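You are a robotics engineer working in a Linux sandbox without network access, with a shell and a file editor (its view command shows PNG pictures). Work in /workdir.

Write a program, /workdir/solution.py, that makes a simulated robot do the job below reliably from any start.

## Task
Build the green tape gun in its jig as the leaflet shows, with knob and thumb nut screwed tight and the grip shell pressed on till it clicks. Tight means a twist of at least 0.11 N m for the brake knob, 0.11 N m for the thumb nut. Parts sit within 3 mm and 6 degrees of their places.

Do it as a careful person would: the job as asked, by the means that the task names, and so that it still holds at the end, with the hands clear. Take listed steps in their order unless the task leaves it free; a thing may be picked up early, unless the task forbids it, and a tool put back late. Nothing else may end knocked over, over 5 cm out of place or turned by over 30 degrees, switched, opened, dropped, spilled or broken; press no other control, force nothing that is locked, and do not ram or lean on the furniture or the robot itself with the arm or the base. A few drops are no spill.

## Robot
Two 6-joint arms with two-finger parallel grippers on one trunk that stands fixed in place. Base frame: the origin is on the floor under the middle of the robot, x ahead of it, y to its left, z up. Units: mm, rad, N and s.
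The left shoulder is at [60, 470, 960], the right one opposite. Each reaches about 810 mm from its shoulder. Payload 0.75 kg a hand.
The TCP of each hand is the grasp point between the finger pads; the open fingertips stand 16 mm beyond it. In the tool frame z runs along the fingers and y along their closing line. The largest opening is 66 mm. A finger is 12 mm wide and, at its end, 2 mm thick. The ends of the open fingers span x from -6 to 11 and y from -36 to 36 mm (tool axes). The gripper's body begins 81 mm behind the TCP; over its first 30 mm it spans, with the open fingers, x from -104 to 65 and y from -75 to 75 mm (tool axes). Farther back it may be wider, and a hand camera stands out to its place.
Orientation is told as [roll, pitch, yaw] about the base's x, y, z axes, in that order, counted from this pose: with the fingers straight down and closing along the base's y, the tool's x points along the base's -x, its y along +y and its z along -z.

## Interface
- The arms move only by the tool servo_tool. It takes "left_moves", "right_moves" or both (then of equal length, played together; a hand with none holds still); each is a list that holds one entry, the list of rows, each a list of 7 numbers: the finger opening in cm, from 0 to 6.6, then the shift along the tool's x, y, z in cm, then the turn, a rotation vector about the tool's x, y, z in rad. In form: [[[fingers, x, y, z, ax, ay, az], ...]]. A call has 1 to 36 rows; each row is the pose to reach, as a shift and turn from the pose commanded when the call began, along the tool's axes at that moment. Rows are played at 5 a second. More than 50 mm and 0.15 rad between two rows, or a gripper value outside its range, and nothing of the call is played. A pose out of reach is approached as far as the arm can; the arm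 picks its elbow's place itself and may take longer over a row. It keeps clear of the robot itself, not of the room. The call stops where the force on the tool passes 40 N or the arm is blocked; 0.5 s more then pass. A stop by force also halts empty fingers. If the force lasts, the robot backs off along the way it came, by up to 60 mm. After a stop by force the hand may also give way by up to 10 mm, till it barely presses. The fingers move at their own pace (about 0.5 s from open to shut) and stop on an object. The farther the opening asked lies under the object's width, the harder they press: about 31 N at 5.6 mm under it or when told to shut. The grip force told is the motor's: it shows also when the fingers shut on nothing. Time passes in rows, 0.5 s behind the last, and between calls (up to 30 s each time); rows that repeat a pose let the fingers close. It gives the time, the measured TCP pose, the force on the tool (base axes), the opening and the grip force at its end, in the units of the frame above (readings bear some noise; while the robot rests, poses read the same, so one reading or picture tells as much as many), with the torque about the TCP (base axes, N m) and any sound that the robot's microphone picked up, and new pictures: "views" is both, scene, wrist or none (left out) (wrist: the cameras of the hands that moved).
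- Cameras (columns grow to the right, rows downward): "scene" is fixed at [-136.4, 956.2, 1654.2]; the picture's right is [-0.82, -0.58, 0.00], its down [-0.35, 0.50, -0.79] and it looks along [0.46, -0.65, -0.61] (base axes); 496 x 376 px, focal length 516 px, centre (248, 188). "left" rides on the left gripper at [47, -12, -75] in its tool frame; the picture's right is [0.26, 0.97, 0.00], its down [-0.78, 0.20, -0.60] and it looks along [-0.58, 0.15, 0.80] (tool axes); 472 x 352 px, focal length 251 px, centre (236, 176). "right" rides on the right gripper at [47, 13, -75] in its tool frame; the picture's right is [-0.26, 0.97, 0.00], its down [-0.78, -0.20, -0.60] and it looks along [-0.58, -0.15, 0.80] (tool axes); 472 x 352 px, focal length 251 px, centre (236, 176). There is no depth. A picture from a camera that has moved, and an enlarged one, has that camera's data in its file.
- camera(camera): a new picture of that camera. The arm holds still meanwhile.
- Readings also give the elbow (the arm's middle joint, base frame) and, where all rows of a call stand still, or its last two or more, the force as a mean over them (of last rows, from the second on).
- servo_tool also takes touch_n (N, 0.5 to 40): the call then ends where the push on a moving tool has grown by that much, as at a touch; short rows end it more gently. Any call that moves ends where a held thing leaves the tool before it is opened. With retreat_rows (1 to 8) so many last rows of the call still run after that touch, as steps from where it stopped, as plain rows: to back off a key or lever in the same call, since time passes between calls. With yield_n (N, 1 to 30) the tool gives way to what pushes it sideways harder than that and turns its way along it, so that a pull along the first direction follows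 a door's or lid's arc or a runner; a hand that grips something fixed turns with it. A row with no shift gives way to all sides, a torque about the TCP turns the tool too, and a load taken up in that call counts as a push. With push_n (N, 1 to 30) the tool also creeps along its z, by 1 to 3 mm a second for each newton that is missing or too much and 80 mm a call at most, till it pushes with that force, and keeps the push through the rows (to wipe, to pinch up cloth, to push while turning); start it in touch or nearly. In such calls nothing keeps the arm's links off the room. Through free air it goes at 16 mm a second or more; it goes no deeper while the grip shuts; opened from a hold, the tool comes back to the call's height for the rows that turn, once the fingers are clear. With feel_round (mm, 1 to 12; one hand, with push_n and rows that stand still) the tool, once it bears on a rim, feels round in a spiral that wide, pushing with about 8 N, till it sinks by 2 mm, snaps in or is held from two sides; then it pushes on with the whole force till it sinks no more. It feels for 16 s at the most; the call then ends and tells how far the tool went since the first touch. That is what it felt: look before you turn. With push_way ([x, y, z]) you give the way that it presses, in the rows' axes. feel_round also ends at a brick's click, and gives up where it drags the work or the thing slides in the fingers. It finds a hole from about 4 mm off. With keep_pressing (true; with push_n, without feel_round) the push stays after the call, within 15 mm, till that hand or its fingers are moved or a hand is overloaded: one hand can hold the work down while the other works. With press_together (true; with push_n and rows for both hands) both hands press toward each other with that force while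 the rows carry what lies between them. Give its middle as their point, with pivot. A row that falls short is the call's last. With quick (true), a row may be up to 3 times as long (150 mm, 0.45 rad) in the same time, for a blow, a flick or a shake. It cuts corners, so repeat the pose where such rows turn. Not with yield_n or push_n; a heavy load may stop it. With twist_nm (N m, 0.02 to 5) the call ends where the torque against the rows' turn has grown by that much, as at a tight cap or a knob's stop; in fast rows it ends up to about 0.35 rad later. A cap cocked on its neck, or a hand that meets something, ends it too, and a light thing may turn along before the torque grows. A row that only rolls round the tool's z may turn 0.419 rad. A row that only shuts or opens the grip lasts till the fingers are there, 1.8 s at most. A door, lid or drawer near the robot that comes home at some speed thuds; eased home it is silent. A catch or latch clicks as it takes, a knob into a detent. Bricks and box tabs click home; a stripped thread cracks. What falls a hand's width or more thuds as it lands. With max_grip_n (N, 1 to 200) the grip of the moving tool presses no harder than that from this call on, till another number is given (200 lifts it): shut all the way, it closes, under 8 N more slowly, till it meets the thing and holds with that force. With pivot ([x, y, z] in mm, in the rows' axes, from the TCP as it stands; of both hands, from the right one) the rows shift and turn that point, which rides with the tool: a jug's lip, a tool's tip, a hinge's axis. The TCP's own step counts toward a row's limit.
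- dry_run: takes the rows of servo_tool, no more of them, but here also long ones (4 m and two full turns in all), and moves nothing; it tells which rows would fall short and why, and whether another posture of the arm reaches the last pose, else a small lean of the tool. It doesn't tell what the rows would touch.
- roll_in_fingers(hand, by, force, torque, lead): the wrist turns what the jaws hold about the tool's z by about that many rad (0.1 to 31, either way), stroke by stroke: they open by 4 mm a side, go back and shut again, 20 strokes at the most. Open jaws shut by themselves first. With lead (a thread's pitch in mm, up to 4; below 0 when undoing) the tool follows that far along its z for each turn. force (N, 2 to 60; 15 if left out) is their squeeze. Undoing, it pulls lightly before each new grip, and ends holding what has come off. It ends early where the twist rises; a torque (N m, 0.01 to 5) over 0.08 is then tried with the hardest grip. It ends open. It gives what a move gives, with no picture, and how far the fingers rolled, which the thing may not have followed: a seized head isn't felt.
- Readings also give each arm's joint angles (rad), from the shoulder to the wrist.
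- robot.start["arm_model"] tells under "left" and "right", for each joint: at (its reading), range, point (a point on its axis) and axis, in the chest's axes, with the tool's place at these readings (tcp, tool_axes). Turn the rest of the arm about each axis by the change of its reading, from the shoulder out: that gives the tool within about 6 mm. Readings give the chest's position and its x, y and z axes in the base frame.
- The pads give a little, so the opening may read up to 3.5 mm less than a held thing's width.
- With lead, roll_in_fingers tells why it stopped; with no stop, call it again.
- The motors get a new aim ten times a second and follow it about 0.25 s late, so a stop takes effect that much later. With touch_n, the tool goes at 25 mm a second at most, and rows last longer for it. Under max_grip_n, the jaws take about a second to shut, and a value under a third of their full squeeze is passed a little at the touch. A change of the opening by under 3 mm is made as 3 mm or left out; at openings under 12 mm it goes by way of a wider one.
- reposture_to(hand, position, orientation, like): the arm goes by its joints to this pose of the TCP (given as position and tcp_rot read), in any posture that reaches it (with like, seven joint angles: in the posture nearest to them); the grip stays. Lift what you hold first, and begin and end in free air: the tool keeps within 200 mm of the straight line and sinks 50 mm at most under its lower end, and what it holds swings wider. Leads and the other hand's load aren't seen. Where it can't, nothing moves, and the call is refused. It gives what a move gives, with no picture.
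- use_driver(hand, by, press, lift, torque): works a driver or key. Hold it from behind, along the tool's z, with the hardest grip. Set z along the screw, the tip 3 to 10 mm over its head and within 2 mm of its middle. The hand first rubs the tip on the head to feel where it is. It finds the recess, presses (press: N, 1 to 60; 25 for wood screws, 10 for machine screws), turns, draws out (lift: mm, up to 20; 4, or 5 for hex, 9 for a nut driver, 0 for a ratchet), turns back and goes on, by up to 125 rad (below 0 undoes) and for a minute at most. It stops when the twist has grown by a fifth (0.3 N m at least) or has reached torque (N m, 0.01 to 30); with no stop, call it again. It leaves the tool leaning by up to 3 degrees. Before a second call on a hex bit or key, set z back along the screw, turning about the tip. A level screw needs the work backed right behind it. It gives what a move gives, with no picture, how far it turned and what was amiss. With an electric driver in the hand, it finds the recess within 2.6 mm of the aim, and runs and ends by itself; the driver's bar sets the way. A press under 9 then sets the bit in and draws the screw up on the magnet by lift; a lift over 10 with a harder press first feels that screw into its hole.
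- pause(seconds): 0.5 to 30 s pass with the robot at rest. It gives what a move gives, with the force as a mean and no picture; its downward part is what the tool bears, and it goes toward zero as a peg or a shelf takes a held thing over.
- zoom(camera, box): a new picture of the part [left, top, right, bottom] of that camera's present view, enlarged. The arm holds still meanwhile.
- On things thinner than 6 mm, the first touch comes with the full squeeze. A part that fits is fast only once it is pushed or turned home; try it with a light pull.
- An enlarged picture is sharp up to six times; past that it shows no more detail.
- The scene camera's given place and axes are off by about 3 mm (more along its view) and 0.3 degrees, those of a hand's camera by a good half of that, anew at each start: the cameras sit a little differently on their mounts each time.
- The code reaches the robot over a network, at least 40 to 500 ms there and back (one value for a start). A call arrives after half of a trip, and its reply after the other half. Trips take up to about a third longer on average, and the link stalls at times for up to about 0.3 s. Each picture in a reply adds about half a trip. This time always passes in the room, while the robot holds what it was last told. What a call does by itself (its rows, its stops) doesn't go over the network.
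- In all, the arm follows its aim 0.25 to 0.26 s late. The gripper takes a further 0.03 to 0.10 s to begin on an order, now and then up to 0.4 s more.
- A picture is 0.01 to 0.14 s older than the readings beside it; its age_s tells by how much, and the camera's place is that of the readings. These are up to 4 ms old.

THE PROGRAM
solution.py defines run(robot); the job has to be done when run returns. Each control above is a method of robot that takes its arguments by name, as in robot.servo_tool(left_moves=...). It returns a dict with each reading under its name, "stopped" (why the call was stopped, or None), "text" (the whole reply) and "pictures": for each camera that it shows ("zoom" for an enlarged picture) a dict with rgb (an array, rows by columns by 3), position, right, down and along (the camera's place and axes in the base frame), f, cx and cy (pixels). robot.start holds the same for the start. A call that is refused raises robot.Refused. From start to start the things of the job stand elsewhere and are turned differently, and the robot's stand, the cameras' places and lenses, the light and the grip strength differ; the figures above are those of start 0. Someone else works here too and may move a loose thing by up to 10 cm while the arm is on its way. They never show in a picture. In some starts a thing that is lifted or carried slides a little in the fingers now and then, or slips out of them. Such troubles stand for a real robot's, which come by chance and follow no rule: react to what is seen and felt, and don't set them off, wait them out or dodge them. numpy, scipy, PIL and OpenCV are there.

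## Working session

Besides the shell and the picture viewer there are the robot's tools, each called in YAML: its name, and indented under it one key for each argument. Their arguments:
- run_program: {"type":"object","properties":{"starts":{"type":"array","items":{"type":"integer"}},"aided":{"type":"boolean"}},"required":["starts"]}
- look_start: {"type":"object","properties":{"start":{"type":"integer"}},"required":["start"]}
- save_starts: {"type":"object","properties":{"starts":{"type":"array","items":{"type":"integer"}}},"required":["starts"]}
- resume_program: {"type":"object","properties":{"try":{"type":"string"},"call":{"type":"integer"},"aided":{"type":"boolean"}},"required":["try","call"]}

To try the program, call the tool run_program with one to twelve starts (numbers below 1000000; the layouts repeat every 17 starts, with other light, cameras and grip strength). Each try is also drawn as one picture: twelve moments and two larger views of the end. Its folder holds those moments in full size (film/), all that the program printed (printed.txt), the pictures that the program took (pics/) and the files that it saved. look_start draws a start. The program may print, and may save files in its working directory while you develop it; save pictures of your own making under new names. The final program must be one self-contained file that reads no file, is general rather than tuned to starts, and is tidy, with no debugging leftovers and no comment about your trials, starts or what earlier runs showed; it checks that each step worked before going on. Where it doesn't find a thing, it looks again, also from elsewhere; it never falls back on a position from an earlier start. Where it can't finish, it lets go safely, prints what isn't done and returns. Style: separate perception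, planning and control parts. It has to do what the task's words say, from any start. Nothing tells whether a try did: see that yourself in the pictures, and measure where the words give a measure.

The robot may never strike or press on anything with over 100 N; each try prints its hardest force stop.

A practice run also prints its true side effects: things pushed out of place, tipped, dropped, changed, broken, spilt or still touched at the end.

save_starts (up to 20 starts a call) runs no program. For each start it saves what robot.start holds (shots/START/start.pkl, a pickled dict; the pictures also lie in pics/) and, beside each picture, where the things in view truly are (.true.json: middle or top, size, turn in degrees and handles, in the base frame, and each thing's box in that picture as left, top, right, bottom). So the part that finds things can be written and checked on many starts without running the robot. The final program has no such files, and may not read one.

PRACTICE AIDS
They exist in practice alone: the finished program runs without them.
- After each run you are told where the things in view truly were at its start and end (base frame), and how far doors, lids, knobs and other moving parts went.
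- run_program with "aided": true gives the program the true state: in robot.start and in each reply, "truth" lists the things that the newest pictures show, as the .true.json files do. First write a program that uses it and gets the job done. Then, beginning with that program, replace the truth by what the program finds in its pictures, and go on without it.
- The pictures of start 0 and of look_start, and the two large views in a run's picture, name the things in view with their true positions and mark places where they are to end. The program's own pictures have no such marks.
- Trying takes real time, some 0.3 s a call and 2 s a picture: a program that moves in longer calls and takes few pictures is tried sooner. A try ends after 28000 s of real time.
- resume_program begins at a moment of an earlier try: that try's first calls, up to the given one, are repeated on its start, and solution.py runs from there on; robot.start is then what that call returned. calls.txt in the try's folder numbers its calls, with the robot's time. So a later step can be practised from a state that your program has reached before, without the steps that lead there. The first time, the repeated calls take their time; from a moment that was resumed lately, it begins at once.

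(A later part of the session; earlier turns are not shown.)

```bash
cd /workdir && cat src/60_control.py
```

```text
# ======================================================================
# Control: soft arms, moved so that their readings arrive where they should
# ======================================================================


FULL_GRIP = 200
ASTRAY = "it could not keep to its way"


def eased(steps):
    """Shares of a move for about so many full steps, starting and ending gently."""
    speeds = np.r_[0.4, np.ones(max(int(np.ceil(steps - 1.0)), 1)), 0.45, 0.15]
    return np.cumsum(speeds) / speeds.sum()


class Arm:
    """One arm and its gripper.  Poses are true ones, in the work frame."""

    SAG = np.array([0, 32, 32, 0, 0, 0]) / 1000
    FRICTION = np.array([1.7, 15, 8.5, 3, 3.5, 4]) / 1000
    STIFFNESS = np.array([75, 280, 250, 70, 70, 70])

    def __init__(self, robot, side, calibration):
        self.robot, self.side, self.calibration = robot, side, calibration
        self.linkage = calibration.linkages[side]
        self.clicked = False
        self.note(robot.start)
        self.aim = self.goal = self.joints
        self.sense, self.trim = np.zeros((2, 6))
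        self.unsure = True
        self.error = np.eye(4)
        self.opening = WIDEST
        self.part = self.held = self.span = None

    def note(self, reply):
        turn = Rotation.from_euler("xyz", reply[self.side + "_tcp_rot"]).as_matrix() @ TOOL_DOWN
        rough = np.array(reply[self.side + "_joint angles"])[Linkage.MOVING]
        joints = self.linkage.solve(rigid(turn, reply[self.side + "_position"]), rough)
        self.joints = joints if np.abs(joints - rough).max() < 0.03 else rough
        self.width = reply[self.side + "_grip_width"]
        self.force = np.array(reply[self.side + "_contact_force"])
        self.torque = np.array(reply[self.side + "_wrist_torque"])
        self.reply = reply
        self.clicked |= bool(re.search(r"heard:.*(snap|click)", reply.get("text", "")))

    def pose_at(self, joints):
        return self.calibration.tool(self.side, joints) @ self.error

    @property
    def pose(self):
        return self.pose_at(self.joints)

    def seen_from(self, camera):
        """Take note of where the hand's camera was found to be."""
        self.error = inverse(self.calibration.tool(self.side, self.joints)) @ camera @ inverse(self.calibration.mounts[self.side].pose)

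    def readings_for(self, poses, near=None):
        return self.calibration.joints(self.side, poses @ inverse(self.error), near)

    def jump(self, joints):
        """Go by the robot's own joint move, which also tells exactly what the arm aims at."""
        aim = joints - self.SAG * self.linkage.loads(joints)
        pose = self.linkage.forward(aim)
        self.unsure = False
        self.note(self.robot.reposture_to(
            hand=self.side, position=pose[:3, 3].tolist(), like=np.insert(aim, 2, 0).tolist(),
            orientation=Rotation.from_matrix(pose[:3, :3] @ TOOL_DOWN).as_euler("xyz").tolist()))
        self.aim, self.goal = aim, self.joints
        self.sense, self.trim = np.zeros((2, 6))

    def subdivided(self, aims, quick):
        """The aims after the first, with more put in wherever a step is longer than a row may be."""
        rows = []
        for first, last in zip(aims, aims[1:]):
            mm, degrees = gap(*self.linkage.forward(np.array([first, last])))
            length = max(mm / 42, degrees / 7.5, np.abs(last - first).max() / 0.2) / (2.5 if quick else 1)
            rows.extend([last] if length < 1 else self.subdivided(np.linspace(first, last, 2 + int(length)), quick))
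        return np.array(rows)

    def play(self, aims, **options):
        """Send the aims as rows; returns why the robot stopped early, if it did."""
        aims = self.subdivided([self.aim, *aims], "quick" in options)
        while len(aims):
            moves = inverse(self.linkage.forward(self.aim)) @ self.linkage.forward(aims[:36])
            turns = Rotation.from_matrix(moves[:, :3, :3]).as_rotvec()
            count = np.r_[np.linalg.norm(turns, axis=1) > 2.6, True].argmax()
            rows = np.c_[np.full(len(moves), self.opening), moves[:, :3, 3]] / 10
            self.note(self.robot.servo_tool(**{self.side + "_moves": [np.c_[rows, turns][:count].tolist()]}, **options))
            self.aim, aims = aims[count - 1], aims[count:]
            astray = "out of reach" in self.reply["text"] or np.abs(self.joints - self.aim).max() > 0.6
            if self.reply["stopped"] or astray:
                self.aim = self.goal = self.joints
                self.unsure = True
                return self.reply["stopped"] or ASTRAY
        return None

    def follow(self, path, fade=False, fingers_first=False, **options):
        """Lead the readings along the path, allowing for gravity and friction."""
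        if self.unsure:
            with contextlib.suppress(self.robot.Refused):
                self.jump(self.joints)
        aims = [self.aim] if fingers_first else []
        for joints, share in zip(path, np.linspace(1, 0, len(path) + 1)[1:]):
            self.sense = np.clip(self.sense + (joints - self.goal) / 0.003, -1, 1)
            self.goal = joints
            aims.append(joints - self.SAG * self.linkage.loads(joints) + self.FRICTION * self.sense
                        + self.trim * (share if fade else 1))
        self.trim = self.trim * (not fade)
        return self.play(aims, **options)

    def sweep(self, stops, speed=30.0):
        """Move by the joints through the stops, at most speed mm to a row."""
        fine = np.concatenate([np.linspace(a, b, 12) for a, b in zip(stops, stops[1:])])
        poses = self.linkage.forward(fine)
        steps = [max(mm, 6 * degrees, 300 * np.abs(turn).max()) / speed + 1e-6
                 for (mm, degrees), turn in zip(map(gap, poses, poses[1:]), np.diff(fine, axis=0))]
        along = np.r_[0, np.cumsum(steps)]
        return self.follow(np.array([np.interp(eased(along[-1]) * along[-1], along, angles) for angles in fine.T]).T, True)

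    def pass_through(self, poses, **options):
        """Move through the poses, as far as they are within reach."""
        path = [self.goal]
        for pose in poses:
            joints = self.readings_for(pose, path[-1])
            if self.linkage.room(joints) < -0.05:
                break
            path.append(joints)
        return self.follow(path[1:], **options) if len(path) > 1 else "out of reach"

    def glide(self, pose, speed=10.0, **options):
        """Move along the straight line to the pose."""
        first = self.pose_at(self.goal)
        mm, degrees = gap(first, pose)
        return self.pass_through([blend(first, pose, share) for share in eased(max(mm, 4 * degrees) / speed)], **options)

    def shift(self, offset, speed=8.0):
        return self.glide(shifted(self.pose_at(self.goal), offset), speed)

    def miss(self, pose):
        return pose[:3, 3] - self.pose[:3, 3]

    def settle(self, pose, way, tolerance):
        """Come to the pose from the given way, and again with a corrected aim until it is met."""
        stopped = self.glide(pose)
        for _ in range(3):
            miss = self.miss(pose)
            if stopped or np.linalg.norm(miss - 0.7 * (miss @ way) * way) < tolerance:
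                break
            joints = self.goal
            self.trim = self.trim + np.clip(0.5 * (joints - self.joints), -0.01, 0.01)
            out = np.nan_to_num(self.readings_for(shifted(pose, 14 * way), joints) - joints)
            back = np.where(out < 0, -1, 1) * np.clip(np.abs(out), [0.007, 0.016, 0.016, 0.014, 0.014, 0.014], 0.05)
            stopped = self.follow([joints + back * share for share in (0.6, 1, 1, 0.65, 0.3, 0.08, 0)])
        return stopped

    def close_in(self, pose, way, distance):
        """Go straight in to the pose from so far out; a hand that arrives beside it backs out and aims again."""
        aim = pose
        for attempt in range(3):
            if attempt:
                self.glide(shifted(aim, distance * way))
            stopped = self.settle(shifted(aim, distance * way), way, 1.6) or self.glide(aim, 6)
            miss = self.miss(pose)
            if stopped or np.linalg.norm(miss) < 2.0:
                break
            aim = shifted(aim, 0.7 * np.clip(miss, -4, 4))
        return stopped

    def relax(self):
        """Aim at where the arm is, so that it neither presses nor creeps."""
        self.goal, self.sense = self.joints, np.zeros(6)
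        self.follow([self.goal])

    def touch_down(self, distance):
        """Sink gently by the distance, or onto what is there."""
        self.shift(-UP * distance, 4)
        self.relax()

    def give(self, force):
        """How far the joints give under a force that pushes the fingertips up."""
        tips = self.linkage.forward(self.joints + np.r_[np.zeros((1, 6)), 1e-3 * np.eye(6)]) @ np.r_[FINGERTIP, 1]
        return force * (tips[1:, 2] - tips[0, 2]) / self.STIFFNESS

    def lean(self):
        """The level direction in which a part skids when the hand is merely lowered onto something."""
        moved = self.pose_at(self.joints + self.give(1.0)) - self.pose
        return unit((moved @ np.r_[FINGERTIP, 1])[:3] * [1, 1, 0])

    def bear(self, force):
        """Press straight down on what is under the hand with about so many newtons."""
        return self.follow(np.linspace(self.goal, self.joints - self.give(force), 5)[[1, 2, 3, 4, 4]])

    def wiggle(self, place):
        """Twist a little both ways about the upright through the place."""
        turns = spin(2, np.radians(3) * np.sin(np.linspace(0, 2 * np.pi, 15)[1:]))
        self.pass_through(rigid(None, place) @ turns @ rigid(None, -place) @ self.pose_at(self.goal))

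    def feel_for_hole(self):
        self.play([self.aim] * 6, push_n=6, push_way=(-self.pose[2, :3]).tolist(), feel_round=4)
        self.goal, self.unsure = self.joints, True

    def open_to(self, opening):
        self.opening = float(np.clip(opening, 0, WIDEST))
        for _ in range(3):
            self.play([self.aim], max_grip_n=FULL_GRIP)
            if self.width > self.opening - 4:
                break

    def squeeze(self, force):
        """Shut the fingers until they press with the force."""
        self.opening = 0.0
        for _ in range(4):
            self.play([self.aim], max_grip_n=force)
            if self.reply[self.side + "_finger_force"] > 0.7 * min(force, 22):
                break
```

```bash
cd /workdir && cat src/25_models.py && cat src/37_measure.py && ls runs/028_start51 | grep "v01[89]\|v02[0-4]"
```

```text
BOARD = (260.0, 700.0, 14.0)
BOARD_TOP = 754.0
PLATE = 3.0
POST_TOP = 55.0
POST_HEADING = 118.0
AXLE = np.array([45.6, 75.5])
MIDDLE_POST = np.array([-32.7, 25.3])
SQUARE_POST = MIDDLE_POST + 35.0 * rot_z(POST_HEADING)[:2, 0]
GUIDE_POST = MIDDLE_POST - 35.0 * rot_z(POST_HEADING)[:2, 0]
HANDLE = rigid(rot_z(-90), [41.9, -72.9, 27.0])


def handle_outline():
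    along = np.r_[-55.8, np.linspace(-49, 49, 22), 55.8]
    front = np.c_[along, -15.5 - 1.23 * np.cos(2 * np.pi * (along - 2.0) / 27.7)]
    t = np.linspace(-1, 1, 9)
    back = np.c_[-55.8 * t, 17.0 - 1.1 * t - 2.0 * t ** 2]
    radii = np.zeros(len(front) + len(back))
    radii[[0, len(front) - 1, len(front), -1]] = 2.7
    return rounded(np.r_[front, back], radii, 2)


def post(centre, radius, shoulder, tip, top):
    return lathe([(radius, PLATE), (radius, shoulder), (tip, shoulder + 0.01),
                  (tip, top - 1.5), (tip - 1, top)], "steel", centre, 16)


def frame_solids():
    plate = [(78.4, 67.5), (66.4, 101.6), (31.3, 107.5), (-60.7, 67.6),
             (-52.5, 17.2), (-22.6, -20.7), (61.5, -20.7)]
    peg = [(3, 0), (3, 5), (2, 6)]
    return [prism(rounded(plate, 7.6), 0, PLATE, "plate"),
            post(AXLE, 4, 66.2, 3, 78), post(MIDDLE_POST, 4, POST_TOP, 3, 74.4),
            post(GUIDE_POST, 3, POST_TOP, 2, 61.5),
            prism(rectangle(6.4, 6.4, SQUARE_POST, POST_HEADING), PLATE, POST_TOP, "steel"),
            lathe([(2, POST_TOP), (2, 60), (1, 61.5)], "steel", SQUARE_POST, 16),
            prism(rectangle(31.7, 9, (41.6, -11.6)), PLATE, 27.3, "plate"),
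            decal(rectangle(36, 9, (11.6, 11.3), POST_HEADING), PLATE, "paper"),
            prism(handle_outline(), -13.8, 0, "green").moved(HANDLE),
            lathe(peg, "green", (34, 0), 12).moved(HANDLE),
            lathe(peg, "green", (-34, 0), 12).moved(HANDLE)]


def board_solids():
    blocks = [(29.6, 7.7, (74.5, 22.5), 78.9, 5.4), (29.6, 7.7, (-16.5, 91.7), 23.5, 5.4),
              (29.6, 7.7, (-61.2, 41.8), 98.9, 5.4), (29.6, 7.7, (-41.2, -4.5), 128.2, 5.4),
              (30, 15.3, (37.7, -103), 0, 11.7), (8, 15.3, (18.7, -103), 0, 20.5),
              (8, 15.3, (63, -103), 0, 20.5), (6, 6, (-45, -300), 0, 13),
              (40, 7.5, (25.6, -237), 0, 7.3), (40, 7.5, (25.6, -273), 0, 7.3)]
    pegs = [(2.8, (-60, -225)), (3.8, (-60, -160)), (3.6, (-75, 175))]
    return ([prism(rectangle(*BOARD[:2]), -BOARD[2], 0, "wood"), decal(rectangle(12, 100, (-119, 288)), 0, "paper")]
            + [prism(rectangle(*block[:4]), 0, block[4], "blue") for block in blocks]
            + [lathe([(radius, 0), (radius, 13)], "blue", centre, 12) for radius, centre in pegs])


def bores(outline, height):
    return [decal(outline, height, "hole"), decal(outline, 0, "hole", -1)]


def part_solids():
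    """Each part as it sits in the gun, with its origin under the middle of its bore."""
    hub = [(44, 0), (44, 2), (35, 2.01), (35, 48.5), (32, 48.51), (32, 2.5), (11, 2.51), (11, 61)]
    roll = [(38.1, 0), (41.2, 0), (51, 0), (51, 48), (41.2, 48), (38.1, 48), (38.1, 0)]
    return {
        "washer": [lathe([(17, 0), (17, 4)], "felt", sides=32)] + bores(circle(4.7), 4),
        "hub": [lathe(hub, "black", sides=48), decal(circle(4.4), 61, "hole")],
        "roll": [lathe(roll, ["open", "card", "red", "red", "red", "card", "card", "open"], sides=48)],
        "knob": [lathe([(14.6, 0), (14.6, 11.8), (14.2, 11.81), (14.2, 14), (12, 16)], "green", sides=32),
                 decal(circle(3.5), 0, "hole", -1)],
        "guide": [lathe([(7, 0), (7, 51.5)], "white")] + bores(circle(3.4), 51.5),
        "rubber": [lathe([(14.3, 0), (15, 0.8), (15, 50.7), (14.3, 51.5)], "rubber", sides=32)]
        + bores(circle(4.4), 51.5),
        "wiper": [prism(rectangle(13.8, 13.8), 0, 51.5, "yellow"),
                  prism(rectangle(37.1, 1.4, (25.45, 0)), 2, 49.5, "yellow")] + bores(rectangle(7.5, 7.5), 51.5),
        "cheek": [prism(rounded(rectangle(98, 28), 7), 0, 7, "green")] + bores(circle(3.3, sides=16), 7)
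        + bores(circle(2.3, (35, 0), 16), 7) + bores(circle(2.3, (-35, 0), 16), 7),
        "nut": [lathe([(6.9, 0), (6.9, 2.8), (12, 2.81), (12, 12)], "brass")] + bores(circle(3.4), 12),
        "shell": [prism(handle_outline(), 0, 14.2, "green"), decal(rectangle(69.5, 15.7, (7.7, 0)), 14.2, "rubber")]
        + [decal(circle(3.4, (x, 0), 16), 0, "hole", -1) for x in (34, -34)],
    }


FINGER_SECTIONS = [(-81, -20, 20, 8.5, 28), (-62, -22, 22, 7, 28), (-53, -28.5, 29.5, 6, 28),
                   (-46, -28, 27, 5.5, 27.5), (-35, -20.1, 18.4, 5.2, 24.8), (16, -1.4, 8.7, 0, 1)]
HAND_BOXES = [((-21, -75, -105), (22, 75, -81)), ((-36, -36, -142), (36, 36, -95)),
              ((-104, -40, -148), (-36, 40, -105)), ((-28, -28, -235), (28, 28, -140)),
              ((22, -34, -100), (65, 34, -68))]
CAMERA_MOUNTS = {"left": rigid(rotation(np.radians([-31.14, -23.97, 72.45])), [47.2, -12.4, -74.6]),
                 "right": rigid(rotation(np.radians([-25.64, -33.36, 100.78])), [47.1, 12.6, -75.4])}


def finger_solids(opening):
    """Both fingers in the tool frame; only the tapering tips have trustworthy edges."""
    solids = []
    for side in (1, -1):
        rings = [level(np.array([[high, outer], [low, outer], [low, inner], [high, inner]])[::side]
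                       * [1, side] + [0, side * opening / 2], z)
                 for z, low, high, inner, outer in FINGER_SECTIONS]
        solids += [Solid(rings[-2:], ["open", "finger", "finger"]), Solid(rings[:-1], "finger", False)]
    return solids


def hand_solids(opening):
    boxes = [prism(rectangle(*np.subtract(high, low)[:2], np.add(high, low)[:2] / 2), low[2], high[2], "finger", False)
             for low, high in HAND_BOXES]
    return finger_solids(opening) + boxes


FRAME_MESH = Mesh(frame_solids())
BOARD_MESH = Mesh(board_solids(), 2.0)


class Part:
    """A part's shape and looks, where it goes, and the turns that leave it the same."""

    def __init__(self, name, colour, seat, is_round=True, twins=()):
        self.name, self.colour, self.seat, self.round = name, colour, seat, is_round
        self.mesh = Mesh(part_solids()[name], 1.0)
        self.height = np.ptp(self.mesh.corners[:, 2])
        middle = rigid(None, UP * self.mesh.centre[2])
        self.twins = [np.eye(4)] + [middle @ rigid(turn) @ inverse(middle) for turn in twins]
        points, normals, colours = self.mesh.surface(self.mesh.radius / 6)
        own = colours == COLOUR_NAMES.index(colour)
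        self.patches, self.patch_normals = points[own], normals[own]
        self.patch_area = (self.mesh.radius / 6) ** 2


def seat_at(centre, z, heading=0.0):
    return rigid(rot_z(heading), [*centre, z])


FLIP = (rot_x(180),)
PARTS = {part.name: part for part in (
    Part("washer", "felt", seat_at(AXLE, PLATE), twins=FLIP),
    Part("hub", "black", seat_at(AXLE, PLATE + 4)),
    Part("roll", "red", seat_at(AXLE, PLATE + 6), twins=FLIP),
    Part("knob", "green", seat_at(AXLE, PLATE + 65)),
    Part("guide", "white", seat_at(GUIDE_POST, PLATE), twins=FLIP),
    Part("rubber", "rubber", seat_at(MIDDLE_POST, PLATE), twins=FLIP),
    Part("wiper", "yellow", seat_at(SQUARE_POST, PLATE, POST_HEADING), False, FLIP),
    Part("cheek", "green", seat_at(MIDDLE_POST, POST_TOP, POST_HEADING), False, (rot_z(180), rot_x(180), rot_y(180))),
    Part("nut", "brass", seat_at(MIDDLE_POST, POST_TOP + 7)),
    Part("shell", "green", shifted(HANDLE, UP * 1.5), False))}


# ======================================================================
# Perception: measuring a part from close by
# ======================================================================

Match = namedtuple("Match", "pose support score eye")


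def is_sure(match):
    return match.support > 0.5 and match.score > 0


def is_possible(part, pose):
    """Whether the part would be neither under the floor nor inside the frame's handle, which looks like the shell."""
    x, y, z = apply(inverse(HANDLE) @ pose, part.mesh.centre)
    return headroom(apply(pose, part.mesh.corners)).min() > -9 and not (abs(x) < 56 and abs(y) < 16 and z < 0)


def refit(part, pose, shots, others, spread, reach=14):
    """The part's pose near the given one; the cameras give within their play so that their views can agree."""
    body = Placed(pose, spread, part.mesh, part.name)
    cameras = [shot.camera for shot in shots if not shot.enlarged]
    for camera in cameras:
        camera.expected, camera.prior = camera.pose, camera.play if len(cameras) > 1 else None
    fit([shot for shot in shots if not shot.enlarged], [body], others, reach, 200)
    traces = fit(shots, [body], others, 5, 300)
    score, eye = appraise(part, body, shots, others)[0], cameras[0].pose
    for camera in cameras:
        camera.pose, camera.prior = camera.expected, None
    if not is_possible(part, body.pose):
        return Match(body.pose, 0.0, -np.inf, eye)
    supports = [support_of([trace for trace in traces if trace.shot.camera is camera]) for camera in cameras]
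    return Match(body.pose, min(filter(None, supports), default=0.0), score / part.mesh.radius / len(shots), eye)


def best_match(matches):
    return max(matches, key=lambda match: match.score)


def either_way(part, match, shots, others):
    """The match, unless the part end over end fits clearly better."""
    rivals = [refit(part, body.pose, shots, others, certainty(2.5, 3), 8) for body in look_alikes(part, Placed(match.pose))]
    return best_match([match] + [rival for rival in rivals if rival.score > max(1.08 * match.score, match.score) + 0.1])


def measure_lying(part, pose, shots, others):
    """A part that should lie at the pose, though it may be the other way up or have been moved."""
    match = either_way(part, refit(part, pose, shots, others, certainty(2.5, 3)), shots, others)
    centre = apply(pose, part.mesh.centre)
    if match.support < 0.72:
        match = best_match([match, match_near(part, pose, centre, shots, others)])
    if match.support < 0.72 or np.linalg.norm(apply(match.pose, part.mesh.centre) - centre) > 10:
        for place in likely_places(part, shots, others, 2):
            if 15 < np.linalg.norm((place - centre)[:2]) < 130:
                rival = match_near(part, pose, place, shots, others)
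                match = rival if rival.support > 0.66 and rival.score > max(1.25 * match.score, 0) else match
    pose = levelled(part, match.pose, 8)
    flat = match if pose is None else refit(part, pose, shots, others, certainty(2.5, [0.4, 0.4, 3]), 6)
    return flat if flat.support > match.support - 0.04 else match


def match_near(part, pose, place, shots, others):
    """The best match round a place; where the part's ends look alike, it is taken to be turned as in the pose."""
    body = search_fully(part, shots, place, others, 18)[2]
    body = min([body] + look_alikes(part, body), key=lambda body: gap(nearest_equivalent(part, body.pose, pose), pose)[1])
    return either_way(part, refit(part, body.pose, shots, others, certainty(2.5, 3), 6), shots, others)


def measure_held(part, hand, held, width, shots, others):
    """A held part, which may have slid along the fingers or swung between them."""
    matches = [refit(part, hand @ held, shots, others, certainty(2.5, 6))]
    if matches[0].support < 0.72:
        pinch = rigid(None, FINGERTIP - 5 * UP)
        slides = grid(np.arange(-16, 17, 2), [0], np.arange(-12, 21, 2)) @ hand[:3, :3].T
        poses = [hand @ pinch @ rigid(rot_y(swing)) @ inverse(pinch) @ start
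                 for start in (held, squared(part, held)) for swing in range(-90, 91, 6)]
        ranked = rank_turns(part, shots, [(pose[:3, :3], apply(pose, part.mesh.centre) + slides) for pose in poses], 2.0)
        matches += [refit(part, rigid(turn, centre - turn @ part.mesh.centre), shots, others, certainty(2.5, 6), 8)
                    for _, turn, centre in ranked[:3]]
    match = best_match(matches)
    if match.support < 0.6:
        match = either_way(part, match, shots, others)
    return match if is_pinched(part, inverse(hand) @ match.pose, width) else match._replace(support=0.0, score=-np.inf)


def is_pinched(part, held, width):
    """Whether both pads would be near the part's surface."""
    pads = [FINGERTIP + grid([0], [side * width / 2], [0, -6, -12, -18]) for side in (1, -1)]
    return all(cKDTree(apply(held, part.mesh.cloud)).query(pad)[0].min() < 7 for pad in pads)


def squared(part, held):
    """The held part turned about the pinch until its nearest faces lie flat on the pads."""
    closing = held[1, :3]
    faces = [UP, unit(closing * [1, 1, 0])] if part.round else np.eye(3)
    face = max(faces, key=lambda face: abs(face @ closing))
    pinch = rigid(None, FINGERTIP - 5 * UP)
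    turn = rotation_between(held[:3, :3] @ face * np.sign(face @ closing), [0, 1, 0])
    return pinch @ rigid(turn) @ inverse(pinch) @ held


def measure_offered(part, pose, shots, others):
    """A part in the other hand, whose place is known to some millimetres only."""
    shifts = grid(*[np.arange(-9, 9.1, 1.5)] * 3)
    centre = apply(pose, part.mesh.centre)
    shift = rank_turns(part, shots, [(pose[:3, :3], centre + shifts)], 2.0)[0][2] - centre
    match = best_match(refit(part, shifted(pose, offset), shots, others, certainty(3, 3), 10) for offset in (np.zeros(3), shift))
    return match if match.support > 0.6 else either_way(part, match, shots, others)


def measure_seated(part, seat, shots, others):
    """A part that should be on its post, at whatever height."""
    heights = np.outer(np.arange(-2, ENTRY[part.name] - part.seat[2, 3] + 2), UP)
    centre = apply(seat, part.mesh.centre)
    rise = rank_turns(part, shots, [(seat[:3, :3], centre + heights)], 1.6)[0][2] - centre
    return best_match(refit(part, shifted(seat, offset), shots, others, certainty([0.7, 0.7, 3], 2), 6)
                      for offset in (np.zeros(3), rise))
v018.pkl
v018a_held_knob.jpg
v018b_held_knob.jpg
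v018c_held_knob.jpg
v018d_held_knob.jpg
v019.pkl
v019a_held_knob.jpg
v019b_held_knob.jpg
v019c_held_knob.jpg
v019d_held_knob.jpg
v020.pkl
v020a_held_knob.jpg
v020b_held_knob.jpg
v020c_held_knob.jpg
v020d_held_knob.jpg
v021.pkl
v021a_held_knob.jpg
v021b_held_knob.jpg
v021c_held_knob.jpg
v021d_held_knob.jpg
v022.pkl
v022a_held_knob.jpg
v022b_held_knob.jpg
v022c_held_knob.jpg
v022d_held_knob.jpg
v023.pkl
v023a_held_knob.jpg
v023b_held_knob.jpg
v023c_held_knob.jpg
v023d_held_knob.jpg
v024.pkl
v024a_held_knob.jpg
v024b_held_knob.jpg
v024c_held_knob.jpg
v024d_held_knob.jpg
```

```bash
cd /workdir && cat src/50_planning.py
```

```text
# ======================================================================
# Planning: grasps, clearance, routes from hand to hand, ways and strokes
# ======================================================================

FINGERTIP = np.array([3.6, 0.0, 16.0])
WIDEST = 66.0
Grasp = namedtuple("Grasp", "pose width cost")
Option = namedtuple("Option", "cost side grasp pose opening")
Meeting = namedtuple("Meeting", "cost place taking")
Nudge = namedtuple("Nudge", "start legs result presses")


def pinches(places, width, depths, pitches, turn=np.eye(3), sides=(0,), cost=0.0):
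    """Grasps that close along the turned y axis, pitched about it, with the tips so deep past each place."""
    return [Grasp(rigid(turn, place) @ rigid(tool_rotation(side, pitch)) @ rigid(None, UP * depth - FINGERTIP), width,
                  cost + 0.3 * number + 0.12 * (max(depths) - depth))
            for number, place in enumerate(places) for depth in depths for pitch in pitches for side in sides]


def heights(*values):
    return [UP * value for value in values]


ABOVE, AROUND, BOTH = range(-60, 61, 10), range(-165, 181, 15), (0, 180)
GRASPS = {
    "washer": pinches(heights(2), 34, [4], ABOVE),
    "hub": pinches(heights(55), 22, [7], ABOVE),
    "roll": pinches([(0, 44.5, 40)], 13, [7], ABOVE, sides=BOTH),
    "knob": pinches(heights(8), 29.5, [5, 2], AROUND),
    "guide": pinches(heights(41, 30), 14, [7, 3.5], AROUND),
    "rubber": pinches(heights(40, 30), 30, [7], AROUND),
    "wiper": pinches(heights(40, 30), 13.8, [6], AROUND, sides=BOTH)
    + pinches(heights(25.75), 51.5, [4, 1.5], AROUND, rot_x(90), BOTH, 1.0),
    "cheek": pinches([(x, 0, 3.5) for x in (0, 12, 24, 36)], 28, [5], ABOVE, sides=BOTH),
    "nut": pinches(heights(7.4), 24, [4.5, 2, 0], AROUND),
    "shell": pinches([(x, 0, 10.5) for x in (0, 16, -16, 32, -32, 44, -44)], 33, [4], range(-70, 71, 10), sides=BOTH),
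}
# For parts that lie awkwardly.
SPARE_GRASPS = {
    "washer": pinches(heights(2), 34, [2, 1], ABOVE, cost=1.0) + pinches([(0, 0, 2)], 4, [-7], [0], rot_x(90), BOTH, 1.0),
    "hub": pinches([(0, 33.5, 42)], 3, [6], ABOVE, sides=BOTH, cost=1.0),
    "roll": pinches(heights(24), 48, [-34], [0], rot_x(90), BOTH, 1.0),
    "knob": pinches(heights(8), 16, [-2], [0], rot_x(90), BOTH, 1.0),
    "guide": pinches(heights(46, 35), 14, [4, 1.5], AROUND, cost=1.0)
    + pinches(heights(25.75), 51.5, [3], [0], rot_x(90), BOTH, 1.0),
    "rubber": pinches(heights(45, 35), 30, [3], AROUND, cost=1.0)
    + pinches(heights(25.75), 51.5, [3], [0], rot_x(90), BOTH, 1.0),
    "wiper": pinches([(0, 4.5, z) for z in (25.75, 40, 11.5)], 13.8, [1.5], ABOVE, rot_z(90) @ rot_y(90), BOTH, 1.5),
    "cheek": pinches([(x, 0, 3.5) for x in (0, 24, 42)], 28, [2.5], ABOVE, sides=BOTH, cost=1.0)
    + pinches([(x, -8, 3.5) for x in (0, 24, -24)], 7, [6], ABOVE, rot_x(90), BOTH, 1.0),
    "nut": pinches(heights(6), 12, [-1], [0], rot_x(90), BOTH, 1.0),
    "shell": pinches([(x, 0, 8) for x in (0, 28, -28)], 33, [4, 1], AROUND, sides=BOTH, cost=1.0)
    + pinches([(x, 0, 7.1) for x in (0, 28, -28)], 14.2, [0], AROUND, rot_x(90), BOTH, 1.0),
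}
# Height of each part's underside where it meets its post, and how far above its seat it is let go.
ENTRY = dict(washer=78, hub=78, roll=78, knob=78, guide=61.5, rubber=74.4, wiper=61.5, cheek=74.4, nut=74.4, shell=33)
RELEASE = dict(washer=7, roll=18, knob=6, nut=6)
# The shell's pegs are short enough to take it at a slant (degrees), which saves reach.
SLANTS = dict(shell=(0, 7, -7))
THREADED = ("knob", "nut")
HOVER, RUN_UP, ROOM_FOR_TWO_HANDS = 5.0, 11.0, 20.0


def poses_of(grasps):
    return np.array([grasp.pose for grasp in grasps])


def cost_of(option):
    return option.cost


def right_way_up(part, pose):
    """Of the poses in which the part looks the same, the most upright one."""
    return max((pose @ twin for twin in part.twins), key=lambda turn: round(turn[2, 2], 3))


def nearest_equivalent(part, pose, present):
    """Of the poses equivalent to the first, the one turned least from the present one."""
    turns = [pose @ twin for twin in part.twins]
    if part.round:
        turns = [rigid(rotation_between(present[:3, 2], turn[:3, 2]) @ present[:3, :3], turn[:3, 3]) for turn in turns]
    return min(turns, key=lambda turn: gap(turn, present)[1])


def centred(part, pose):
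    return pose @ rigid(None, part.mesh.centre)


def mouth_of(part, pose):
    """The middle of the face that points down."""
    return apply(pose, UP * (0 if pose[2, 2] > 0 else part.height))


def tip_of(part):
    """Where the part meets its post."""
    return np.r_[part.seat[:2, 3], ENTRY[part.name]]


def top_of(part):
    """A place on the seated part's top that is clear of its post."""
    return apply(part.seat, [0, 44.5 if part.name == "roll" else 0, part.height])


def sight_marks(part, pose):
    """Places on a part that a camera should be able to see."""
    return apply(pose, [part.mesh.centre, UP * 0, UP * part.height])


def is_on_post(part, seat, pose):
    seat = nearest_equivalent(part, seat, pose)
    mouth = mouth_of(part, pose)
    offset = mouth - mouth_of(part, seat)
    return np.linalg.norm(offset[:2]) < 3.5 and offset[2] > -4 and mouth[2] < ENTRY[part.name] - 1.9 and gap(seat, pose)[1] < 10


def screwed(pose, axis, degrees, step):
    """The hand's poses as it turns clockwise about the axis, bearing down a little and following the thread."""
    angles = eased(degrees / step) * degrees
    poses = axis @ spin(2, -np.radians(angles)) @ inverse(axis) @ pose
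    return shifted(poses, -np.outer(angles / 360 + np.minimum(angles / 20, 1.0), UP))


def stands_in(part, grasp):
    """Whether the hand is above the part when that is upright."""
    return min((twin @ grasp.pose)[2, 2] for twin in part.twins) < -0.45


def hover_height(part):
    """How far above its seat a part is lined up."""
    return ENTRY[part.name] + HOVER - part.seat[2, 3]


def approach(poses):
    """The direction from which a hand comes down on a grasp."""
    return unit(UP - poses[..., :3, 2])


@functools.lru_cache(maxsize=None)
def hand_mesh(opening):
    return Mesh(hand_solids(opening))


@functools.lru_cache(maxsize=None)
def hand_cloud(opening):
    """Points on a hand, with the room that each needs: little at the tips, more behind."""
    mesh = hand_mesh(opening)
    points = np.r_[mesh.corners, mesh.points, mesh.surface(2.5)[0]]
    margins = np.clip(1.4 + 0.06 * (FINGERTIP[2] - points[:, 2]), 1.4, 9.0)
    size = 2 ** np.round(np.log2(2 * margins))[:, None]
    kept = np.unique(np.c_[points // size, size], axis=0, return_index=True)[1]
    return points[kept], margins[kept]


def overhang(grasp):
    """How far the fingertips reach under the upright part."""
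    return -apply(grasp.pose, FINGERTIP + grid([-5, 5], [-grasp.width / 2, grasp.width / 2], [0]))[:, 2].min()


def roomy(cloud):
    """The points with the wider margins that a move through the room needs."""
    return cloud[0], np.maximum(cloud[1], 6.0)


def headroom(points):
    """How far the points are from the floor that the table and the board make."""
    beside = (np.abs(points[..., :2]) - np.array(BOARD[:2]) / 2).max(-1)
    return np.minimum(np.maximum(beside, points[..., 2]), points[..., 2] - TABLE_TOP)


def any_pinches(part, pose, turns):
    """Pinches of a lying part by a hand turned in these ways: poses, widths and how unsafe they are."""
    centre = apply(pose, part.mesh.centre)
    cloud = np.float32((apply(pose, part.mesh.points[thinned(np.arange(len(part.mesh.points)), 900)]) - centre) @ turns)
    x, y, z = np.moveaxis(cloud, -1, 0)
    places = np.arange(-part.mesh.radius - 10, part.mesh.radius + 10, 5)
    first, second = np.array([[cloud[np.arange(len(turns)), (side * y - 0.2 * z - 1000 * (np.abs(x - place) > 5)).argmax(1)]
                               for place in places] for side in (1, -1)])
    places = np.broadcast_to(places[:, None], first.shape[:2])
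    widths, middles = np.where(np.abs(first[..., 0] - places) > 5, 0, (first - second)[..., 1]), (first + second)[..., 1] / 2
    wedge = (widths - np.min([np.roll(widths, step, 0) for step in (-2, -1, 0, 1, 2)], 0)) / 2
    slant = np.degrees(np.arctan2(np.linalg.norm((first - second)[..., ::2], axis=-1), widths))
    skew = np.degrees(np.arctan(np.gradient(middles, 5, axis=0)))
    risks = wedge + (slant / 15) ** 2 + (skew / 20) ** 2 + np.abs(places) / 25
    kept = (widths > 6) & (widths < 50) & (wedge < 2) & (slant < 40)
    tips = np.stack([places, middles, np.maximum(first, second)[..., 2]], -1)[kept]
    hands = np.tile(rigid(None, centre), (len(tips), 1, 1))
    hands[:, :3, :3] = turns[np.nonzero(kept)[1]]
    depths = np.array([3, 5, 8])
    hands = [shifted(hands, np.einsum("nij,nj->ni", hands[:, :3, :3], tips + UP * depth - FINGERTIP)) for depth in depths]
    return np.concatenate(hands), np.tile(widths[kept], 3), (risks[kept] + 6 / depths[:, None]).ravel()


def askew(part, closings):
    """By how many degrees the closing lines, in the part's axes, miss its nearest pair of faces."""
    shares = np.abs(closings)
    if part.round:
        shares[..., 0] = np.hypot(shares[..., 0], shares[..., 1])
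    return np.degrees(np.arccos(np.minimum(shares.max(-1), 1)))


def pushed(part, pose, contact, push):
    """Where a lying part slides to when a fingertip meets it at the contact and moves on by the push."""
    centre = apply(pose, part.mesh.centre)
    spread = np.linalg.norm((apply(pose, part.mesh.cloud) - centre)[:, :2], axis=1).mean() ** 2
    for step in np.tile(push / 5, (5, 1)):
        lever = (contact - centre) * [1, 1, 0]
        slide = (spread * step + lever * (lever @ step)) / (spread + lever @ lever)
        turn = rotation(np.cross(lever, slide) / spread)
        pose = rigid(turn, centre + slide - turn @ centre) @ pose
        centre, contact = centre + slide, contact + step
    return pose


def shoves(part, pose):
    """Pushes against the sides of a lying part, though never uphill."""
    centre, cloud = apply(pose, part.mesh.centre), apply(pose, part.mesh.cloud)
    along = unit(pose[:3, (np.ptp(part.mesh.corners, axis=0) * np.hypot(*pose[:2, :3])).argmax()] * [1, 1, 0])
    face = np.abs(pose[2, :3]).argmax()
    downhill = pose[:3, face] * pose[2, face] * (not part.round)
    for way in (rot_z(turn) @ along for turn in range(0, 360, 90)):
        ahead, aside = (cloud - centre) @ way, (cloud - centre) @ np.cross(UP, way)
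        offsets = np.array([0, -0.75, 0.75][:1 + 2 * (aside.max() > 20)]) * aside.max()
        for offset, length in grid(offsets, (25, 50)) if way @ downhill > -0.15 else ():
            contact = centre + way * ahead[np.abs(aside - offset) < 6].min() + offset * np.cross(UP, way)
            yield Nudge(contact - RUN_UP * way, [way * (RUN_UP + length)], pushed(part, pose, contact, way * length), False)


def drags(part, pose):
    """Pulls on the top of a low, level part: along the board if need be, and then towards the robot."""
    if part.height < 20 and abs(pose[2, 2]) > 0.99:
        for along, back in grid(range(-200, 201, 50), (35, 70)):
            legs = [np.array([0, along, 0])] * bool(along) + [np.array([-back, 0, 0])]
            yield Nudge(mouth_of(part, pose) + UP * (part.height + 6), legs, shifted(pose, sum(legs)), True)


class Obstacles:
    """Things to keep clear of, besides the floor."""

    def __init__(self, clouds):
        self.tree = cKDTree(np.concatenate(clouds))

    def clearance(self, poses, cloud, floor=True):
        """For each pose, the least share of its margin that a point keeps clear (3 at most)."""
        points, margins = cloud
        places = poses[:, None, :3, 3] + points @ poses[:, :3, :3].transpose(0, 2, 1)
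        shares = np.full(len(poses), 3.0)
        if floor:
            shares = np.minimum(shares, (headroom(places) / margins).min(1))
        free = shares > 0.5
        for near, bound in ((margins < 4, 12.0), (margins >= 4, 27.0)):
            if near.any() and free.any():
                distances = self.tree.query(places[free][:, near], distance_upper_bound=bound)[0]
                shares[free] = np.minimum(shares[free], (distances / margins[near]).min(1))
                free = shares > 0.5
        return shares


def crowding(shares):
    """The cost of having only so much clearance."""
    return np.where(shares > 0.6, 2.0 / np.maximum(shares, 0.6) ** 2 + 60 * np.maximum(0.85 - shares, 0), np.inf)


class Planner:
    """Chooses which hand takes a part, how, and by what way it gets to its seat."""

    TURNS = Rotation.random(1500, 0).as_matrix()
    DOWNWARD = np.array([rigid(tool_rotation(heading, lean, heading - twist))
                         for heading, lean, twist in grid(range(0, 360, 15), range(5, 61, 5), range(0, 360, 15))])

    def __init__(self, calibration):
        self.calibration = calibration
        self.dice, self.whim = np.random.default_rng(0), 0.0
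        self.may_flip = False

    def equivalents(self, part, pose, step=15):
        """The poses in which the part would look and work the same; one that was found upright is kept so."""
        turns = spin(2, np.radians(np.arange(0, 360, step) if part.round else [0]))
        twins = np.array([twin for twin in part.twins if self.may_flip or twin[2, 2] > 0])
        return (pose @ twins[:, None] @ turns).reshape(-1, 4, 4)

    def strain(self, side, poses):
        """The cost of an arm's posture at each pose, infinite where out of reach; the whim varies plans after setbacks."""
        joints = self.calibration.joints(side, poses)
        room = self.calibration.linkages[side].room(joints)
        cost = 0.1 / (np.maximum(room, 0) + 0.06) + 0.15 * joints[..., 3] ** 2 + 0.03 * joints[..., 5] ** 2
        cost += 0.06 / (joints[..., 4] ** 2 + 0.015) + 0.2 / ((joints[..., 2] - Linkage.CRANK) ** 2 + 0.03)
        return np.where(room > 0.02, cost + self.whim * self.dice.random(cost.shape), np.inf)

    def best_options(self, side, grasps, poses, costs, obstacles, spares, beside=None):
        """For each grasp (row of poses), the cheapest pose that is clear along its way out and as the fingers shut."""
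        options = []
        for grasp, row, cost, way in zip(grasps, poses, costs, approach(poses)):
            some = np.argsort(cost)[:min(10, np.isfinite(cost).sum())]
            best = Option(np.inf, side, grasp, None, None)
            shut = beside.clearance(row[some], hand_cloud(int(grasp.width))) if beside and len(some) else 3.0
            for number, spare in enumerate(spares if len(some) else ()):
                opening = int(min(grasp.width + spare, WIDEST))
                shares = np.minimum(obstacles.clearance(row[some], hand_cloud(opening)), shut)
                for i in np.argsort(cost[some] + crowding(shares))[:2]:
                    extra = grasp.cost + cost[some[i]] + 0.8 * number
                    if extra + crowding(shares[i]) < best.cost:
                        out = np.array([shifted(row[some[i]], way[some[i]] * mm) for mm in (8, 18, 32)])
< truncated lines 303-345 >
...beside)])
        shoulders = apply(self.calibration.base, [linkage.shoulder for linkage in self.calibration.linkages.values()])
        distances = min(np.linalg.norm(cloud - shoulders[:, None], axis=-1), key=np.mean)
        return cost + distances.mean() / 10 - np.ptp(distances) / 10

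    def nudge(self, part, pose, around, beside):
        """The shove or drag with the shut fingertips that leaves a part easiest to take, or None."""
        cloud, plans = part.mesh.cloud[::5], []
        upper = cloud[apply(pose, cloud)[:, 2] > apply(pose, part.mesh.centre)[2]]
        room = min(headroom(apply(pose, upper)).min() - 2, 5)
        for nudge in itertools.chain(shoves(part, pose), drags(part, pose)):
            stops = [pose, shifted(pose, 0.88 * nudge.legs[0]) if nudge.presses else nudge.result, nudge.result]
            way = [blend(*ends, share) for ends in zip(stops, stops[1:]) for share in (0.25, 0.5, 0.75, 1)]
            if any(beside.tree.query(apply(place, cloud), distance_upper_bound=3)[0].min() < 2
                   or headroom(apply(place, upper)).min() < room for place in way):
                continue
            start = min((self.touch(nudge.start + UP * rise, around, np.cumsum(nudge.legs, 0))
                         for rise in ([0] if nudge.presses else [-2, 1, 4])), key=cost_of)
            if np.isfinite(start.cost):
                length = np.linalg.norm(nudge.legs, axis=1).sum()
                plans.append((start.cost / 2 + length / 50 + self.promise(part, nudge.result, beside), nudge._replace(start=start)))
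        return min(plans, key=lambda plan: plan[0], default=(0, None))[1]

    def seatings(self, side, part, grasps, obstacles):
        """The best way to put the part on its seat with each of the grasps."""
        release = RELEASE.get(part.name, 0)
        seats = (self.equivalents(part, part.seat, 10)[:, None] @ spin(0, np.radians(SLANTS.get(part.name, [0])))).reshape(-1, 4, 4)
        poses = shifted(seats, UP * release) @ poses_of(grasps)[:, None]
        costs = 1.5 * self.effort(side, poses, hover_height(part) + 6 - release) + 30 * np.abs(seats[:, 2, 1])
        return self.best_options(side, grasps, poses, costs, obstacles, (9,), obstacles)

    @staticmethod
    def free_places(part, turns, obstacles):
        """Poses in which the part, turned in one of these ways, rests on the board with room around it."""
        points = part.mesh.cloud[::10]
        spots = grid(np.arange(-105, 50, 25), np.arange(-260, 261, 30), [0.5])
        places = np.array([rigid(turn, spot - UP * (part.mesh.corners @ turn[2]).min()) for turn in turns for spot in spots])
        places = places[[np.abs(apply(place, points)[:, 0]).max() < BOARD[0] / 2 - 5 for place in places]]
        return places[obstacles.clearance(places, (points, np.full(len(points), 9.0)), False) > 2.2]

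    def lay_down(self, side, part, grasp, obstacles):
        """The easiest way to get a held part onto the board: upright, or else whichever way up."""
        anyhow = [tool_rotation(0, lean) @ grasp.pose[:3, :3].T for lean in (-30, 0, 30)]
        turns = [rot_z(heading) @ turn for heading in range(0, 360, 45) for turn in [np.eye(3)] + anyhow]
        places = self.free_places(part, turns, obstacles)
        poses = places @ grasp.pose
        tips = [poses @ np.r_[FINGERTIP + [0, y, 0], 1] for y in (-grasp.width / 2 - 6, grasp.width / 2 + 6)]
        poses = shifted(poses, np.outer(np.maximum(6 - np.min(tips, 0)[:, 2], 0), UP))[None]
        wrong = np.array([gap(nearest_equivalent(part, part.seat, place), place)[1] for place in places])
        costs = self.effort(side, poses, 40) + 3 * (places[:, 2, 2] < 0.999) + wrong / 30
        return self.best_options(side, [grasp], poses, costs, obstacles, (12,))[0]

    def set_downs(self, side, part, grasps, obstacles, seatings):
        """For each grasp, the best way to stand the part where a hand can take it straight to its seat."""
        places = self.free_places(part, [rot_z(yaw) for yaw in range(0, 360, 360 if part.round else 30)], obstacles)
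        rests = np.array([self.equivalents(part, place, 20) for place in places])
        seatings = sorted(seatings, key=lambda option: option.cost + 50 * (overhang(option.grasp) > -0.9))[:12]
        onward = [option.cost + self.effort(option.side, rests @ option.grasp.pose, 40).min(1) for option in seatings]
        own = self.effort(side, rests[:, None] @ poses_of(grasps[::1 + len(grasps) // 12])[:, None], 40).min((1, 2))
        numbers = np.argsort(np.min(onward, 0) + own)[:16]
        costs = [min(option.cost + self.picks(option.side, part, [option.grasp], places[number], obstacles, None)[0].cost
                     for option in seatings) for number in numbers]
        drops = np.clip([overhang(grasp) + 2.5 for grasp in grasps], 0, 5)
        poses = shifted(rests[numbers].reshape(-1, 4, 4) @ poses_of(grasps)[:, None], np.outer(drops, UP)[:, None])
        costs = self.effort(side, poses, 40) + np.repeat(costs, rests.shape[1])
        return self.best_options(side, grasps, poses, costs, obstacles, (12,))

    def handovers(self, part, giver, grasp, takings):
        """Meetings of the hands in which the other one gets one of the takings' grasps, best first."""
        taker = opposite(giver)
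        holder = Obstacles([apply(grasp.pose, hand_mesh(int(grasp.width + 4)).cloud)])
        itself = Obstacles([part.mesh.cloud])
        pairs = []
        for option in sorted((o for o in takings if np.isfinite(o.cost)), key=cost_of)[:24]:
            opening = int(min(option.grasp.width + 14, WIDEST))
            poses = self.equivalents(part, np.eye(4), 30) @ option.grasp.pose
            shares = np.min([holder.clearance(poses @ rigid(None, -UP * back), hand_cloud(width), False)
                             for back, width in ((12, opening), (0, opening), (0, int(option.grasp.width)))], 0)
            if itself.clearance(poses[:1], hand_cloud(opening), False)[0] > 0.8:
                pairs += [(option.cost + 2 * crowding(share) + 0.6 * (1 + pose[:3, 2] @ grasp.pose[:3, 2]) ** 2, option, pose, opening)
                          for share, pose in zip(shares, poses) if share > 1.0]
        meetings = []
        for cost, option, pose, opening in sorted(pairs, key=lambda pair: pair[0])[:8]:
            strain, place = self.meeting_place(giver, taker, inverse(grasp.pose) @ pose)
            if np.isfinite(strain):
                meetings.append(Meeting(cost + strain, place, option._replace(pose=pose, opening=opening)))
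        return sorted(meetings, key=cost_of)

    def meeting_place(self, giver, taker, relative):
        """The giver's pose over the board's near half at which both arms are most at ease."""
        middle = apply(self.calibration.base, [470, 0, 0])
        poses = np.tile(np.eye(4), (3, len(self.TURNS), 1, 1))
        poses[..., :3, :3] = self.TURNS
        poses[..., :3, 3] = np.array([[middle[0], middle[1] + y, 190] for y in (-70, 0, 70)])[:, None]
        poses = poses.reshape(-1, 4, 4)
        costs = 0.0
        for side, own in ((giver, poses), (taker, poses @ relative)):
            outward = own[:, 1, 2] * (1 if side == "left" else -1)
            costs = costs + 0.5 * (self.strain(side, own) + self.strain(side, own @ rigid(None, -UP * 50)))
            costs = costs + np.where((own[:, 2, 2] > 0.1) | (outward > -0.2), np.inf, 0.5 * own[:, 2, 2])
        return costs.min(), poses[costs.argmin()]

    def route(self, part, pose, around, beside, shunned):
        """The pick from which the part gets to its seat most easily; None if no hand can take it."""
        usual, every = GRASPS[part.name], GRASPS[part.name] + SPARE_GRASPS[part.name]
        routes = [(np.inf, None)]
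        for grasps, enough in ((usual, 18), (every, 48)):
            seatings = {side: self.seatings(side, part, grasps, beside) for side in SIDES}
            picks = [(pick.cost + shunned(pick), pick, seating) for side in SIDES for pick, seating
                     in zip(self.picks(side, part, grasps, pose, around, beside), seatings[side]) if np.isfinite(pick.cost)]
            routes += [(cost + min(seating.cost, 18 + 22 * (not stands_in(part, pick.grasp))), pick)
                       for cost, pick, seating in picks]
            picks.sort(key=lambda entry: entry[0])
            for cost, pick, _ in picks[:6] + picks[6:66:5]:
                takings = seatings[opposite(pick.side)]
                if cost + min(takings, key=cost_of).cost + 4 < min(route[0] for route in routes):
                    routes += [(cost + meeting.cost + 3, pick) for meeting in self.handovers(part, pick.side, pick.grasp, takings)]
            if min(route[0] for route in routes) < enough:
                break
        else:
            routes += [(pick.cost + shunned(pick) + 40, pick) for pick in self.makeshifts(part, pose, around, beside)]
        return min(routes, key=lambda route: route[0])[1]

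    def next_move(self, side, part, grasp, obstacles):
        """What to do with a held part: ("seat", "hand over" or "set down", how); None if nothing helps."""
        if askew(part, grasp.pose[:3, 1]) > 18:
            return None
        seating = self.seatings(side, part, [grasp], obstacles)[0]
        if np.isfinite(seating.cost):
            return "seat", seating
        other, every = opposite(side), GRASPS[part.name] + SPARE_GRASPS[part.name]
        seatings = {hand: self.seatings(hand, part, every, obstacles) for hand in SIDES}
        meetings = self.handovers(part, side, grasp, seatings[other])
        if meetings and meetings[0].cost < 15 and part.mesh.radius > ROOM_FOR_TWO_HANDS:
            return "hand over", meetings[0]
        onward = seatings[side] + seatings[other]
        setting = self.set_downs(side, part, [grasp], obstacles, onward)[0]
        if np.isfinite(setting.cost):
            return "set down", setting
        meetings = meetings or self.handovers(part, side, grasp, self.set_downs(other, part, every, obstacles, onward))
        return ("hand over", meetings[0]) if meetings else None

    def viewpoint(self, side, targets, eyes, obstacles):
        """A pose whose camera sees the targets freely, from low down and across the views from the eyes; or None."""
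        focus = targets.mean(0)
        heading, slope, roll, distance = grid(np.arange(0, 360, 15), (18, 30, 42, 54), np.arange(0, 360, 30), (215, 265)).T
        cameras = spin(2, np.radians(heading)) @ spin(1, np.radians(90 + slope)) @ spin(2, np.radians(roll))
        sights = cameras[:, :3, 2].copy()
        cameras[:, :3, 3] = focus - distance[:, None] * sights
        poses = cameras @ rigid(rot_x(-14)) @ inverse(self.calibration.mounts[side].pose)
        costs = self.strain(side, poses) + 4 * ((sights @ unit(focus - eyes).T) ** 2).sum(1) + (slope / 45) ** 2 + distance / 200
        some = np.argsort(costs)[:min(120, np.isfinite(costs).sum())]
        if not len(some):
            return None
        towards = unit(cameras[some, None, :3, 3] - targets)
        lines = targets[:, None] + towards[:, :, None] * np.arange(14, 170, 4)[:, None]
        hidden = (obstacles.tree.query(lines, distance_upper_bound=5)[0].min(-1) < 4).mean(1)
        costs = costs[some] + 8 * hidden
        some = some[np.argsort(costs)[:40]]
        clear = obstacles.clearance(poses[some], roomy(hand_cloud(int(WIDEST)))) > 2.9
        return poses[some[clear.argmax()]] if clear.any() else None

    def way(self, side, first, last, cloud, obstacles):
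        """Joints to pass through: the ends raised from the shoulder as little as keeps the hand clear."""
        ways = []
        for rise in (0.0, 0.06, 0.12, 0.2, 0.3, 0.42):
            ends = np.array([first, last])
            tops = self.calibration.tool(side, ends)[:, 2, 3]
            ends[:, 1] -= np.maximum(rise - (tops - tops.min()) / 650, 0)
            stops = [first, *ends, last]
            between = np.concatenate([np.linspace(a, b, 2 + int(np.abs(b - a).max() / 0.05)) for a, b in zip(stops, stops[1:])])
            poses = self.calibration.tool(side, between)
            shares = obstacles.clearance(poses, cloud)
            apart = np.minimum(*(np.linalg.norm(poses[:, :3, 3] - poses[end, :3, 3], axis=1) for end in (0, -1)))
            needed = np.minimum(0.8 * min(shares[0], shares[-1], 1.5) + apart / 40, 2.5)
            ways.append(((shares - needed).min(), stops))
            if ways[-1][0] >= 0:
                break
        return max(ways, key=lambda way: way[0])[1]

    def strokes(self, side, part, obstacles, bend):
        """Clockwise turns about a threaded part with the elbow bent so much: the hand's poses, 5 degrees apart."""
        cloud = hand_cloud(int(GRASPS[part.name][0].width + 12))
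        for grasp in pinches(heights(8), 0, [4], range(-60, 61, 5)):
            poses = part.seat @ spin(2, np.radians(np.arange(270, -271, -5))) @ grasp.pose
            joints = self.calibration.joints(side, poses)
            good = np.isfinite(self.strain(side, poses) + self.strain(side, shifted(poses, UP * 20)))
            good &= (joints[:, 2] > Linkage.CRANK + bend) & (np.abs(joints[:, 4]) > 0.22) & (np.abs(joints[:, 3]) < 1.5)
            good[1:] &= np.abs(np.diff(joints, axis=0)).max(1) < 0.3
            poses = poses[longest_run(good)]
            poses = poses[longest_run(obstacles.clearance(poses, cloud) > 1.1)] if len(poses) else poses
            spare = max(len(poses) - 29, 0)
            if len(poses):
                yield poses[spare // 2:len(poses) - (spare + 1) // 2]

    def stroke(self, part, obstacles):
        """The hand and the poses that turn a threaded part best, with a well bent elbow if that can be."""
        for bend, least in ((0.6, 14), (0.45, 11), (0.25, 4)):
            strokes = [(side, poses) for side in SIDES for poses in self.strokes(side, part, obstacles, bend) if len(poses) >= least]
            if strokes:
                return max(strokes, key=lambda stroke: len(stroke[1]) * (0.6 - 0.4 * stroke[1][0, 2, 2]))
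        return None, None

    def touch(self, place, obstacles, onward):
        """The best way to bring the shut fingertips to a place, and from there to the offsets."""
        options = []
        for side in SIDES:
            grasps = pinches([place], 0, [0], range(-55, 56, 5))
            poses = rigid(None, place) @ spin(2, np.radians(np.arange(0, 360, 10))) @ rigid(None, -place) @ poses_of(grasps)[:, None]
            costs = np.mean([self.strain(side, shifted(poses, offset)) for offset in onward], 0)
            costs += self.effort(side, poses, 20) - 4 * poses[..., 2, 2]
            options += self.best_options(side, grasps, poses, costs, obstacles, (0,))
        return min(options, key=cost_of)


def longest_run(flags):
    """The slice of the longest stretch of true flags."""
    changes = np.flatnonzero(np.diff(np.r_[0, flags, 0])).reshape(-1, 2)
    return slice(*max(changes, key=lambda run: run[1] - run[0], default=(0, 0)))
```

```bash
cd /workdir && python3 dev/raw.py 4 028_start51/v018:1 028_start51/v018:3 028_start51/v019:1 028_start51/v019:3 028_start51/v020:1 028_start51/v020:3 028_start51/v022:1 028_start51/v022:3; cat dev/raw.py
```

```text
import sys,pickle,numpy as np
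from PIL import Image,ImageDraw
ims=[]
for a in sys.argv[2:]:
    f,i=a.split(':'); d=pickle.load(open(f'/workdir/runs/{f}.pkl','rb')); im=np.float32(d['shots'][int(i)]['rgb'])/255
    im=Image.fromarray((255*im**.7).astype('uint8')); ImageDraw.Draw(im).text((3,3),a,fill=(255,255,0)); ims.append(im)
c=int(sys.argv[1]); W=Image.new('RGB',(472*c,352*-(-len(ims)//c)))
for k,im in enumerate(ims): W.paste(im,(472*(k%c),352*(k//c)))
W.save('/tmp/m.png')
```

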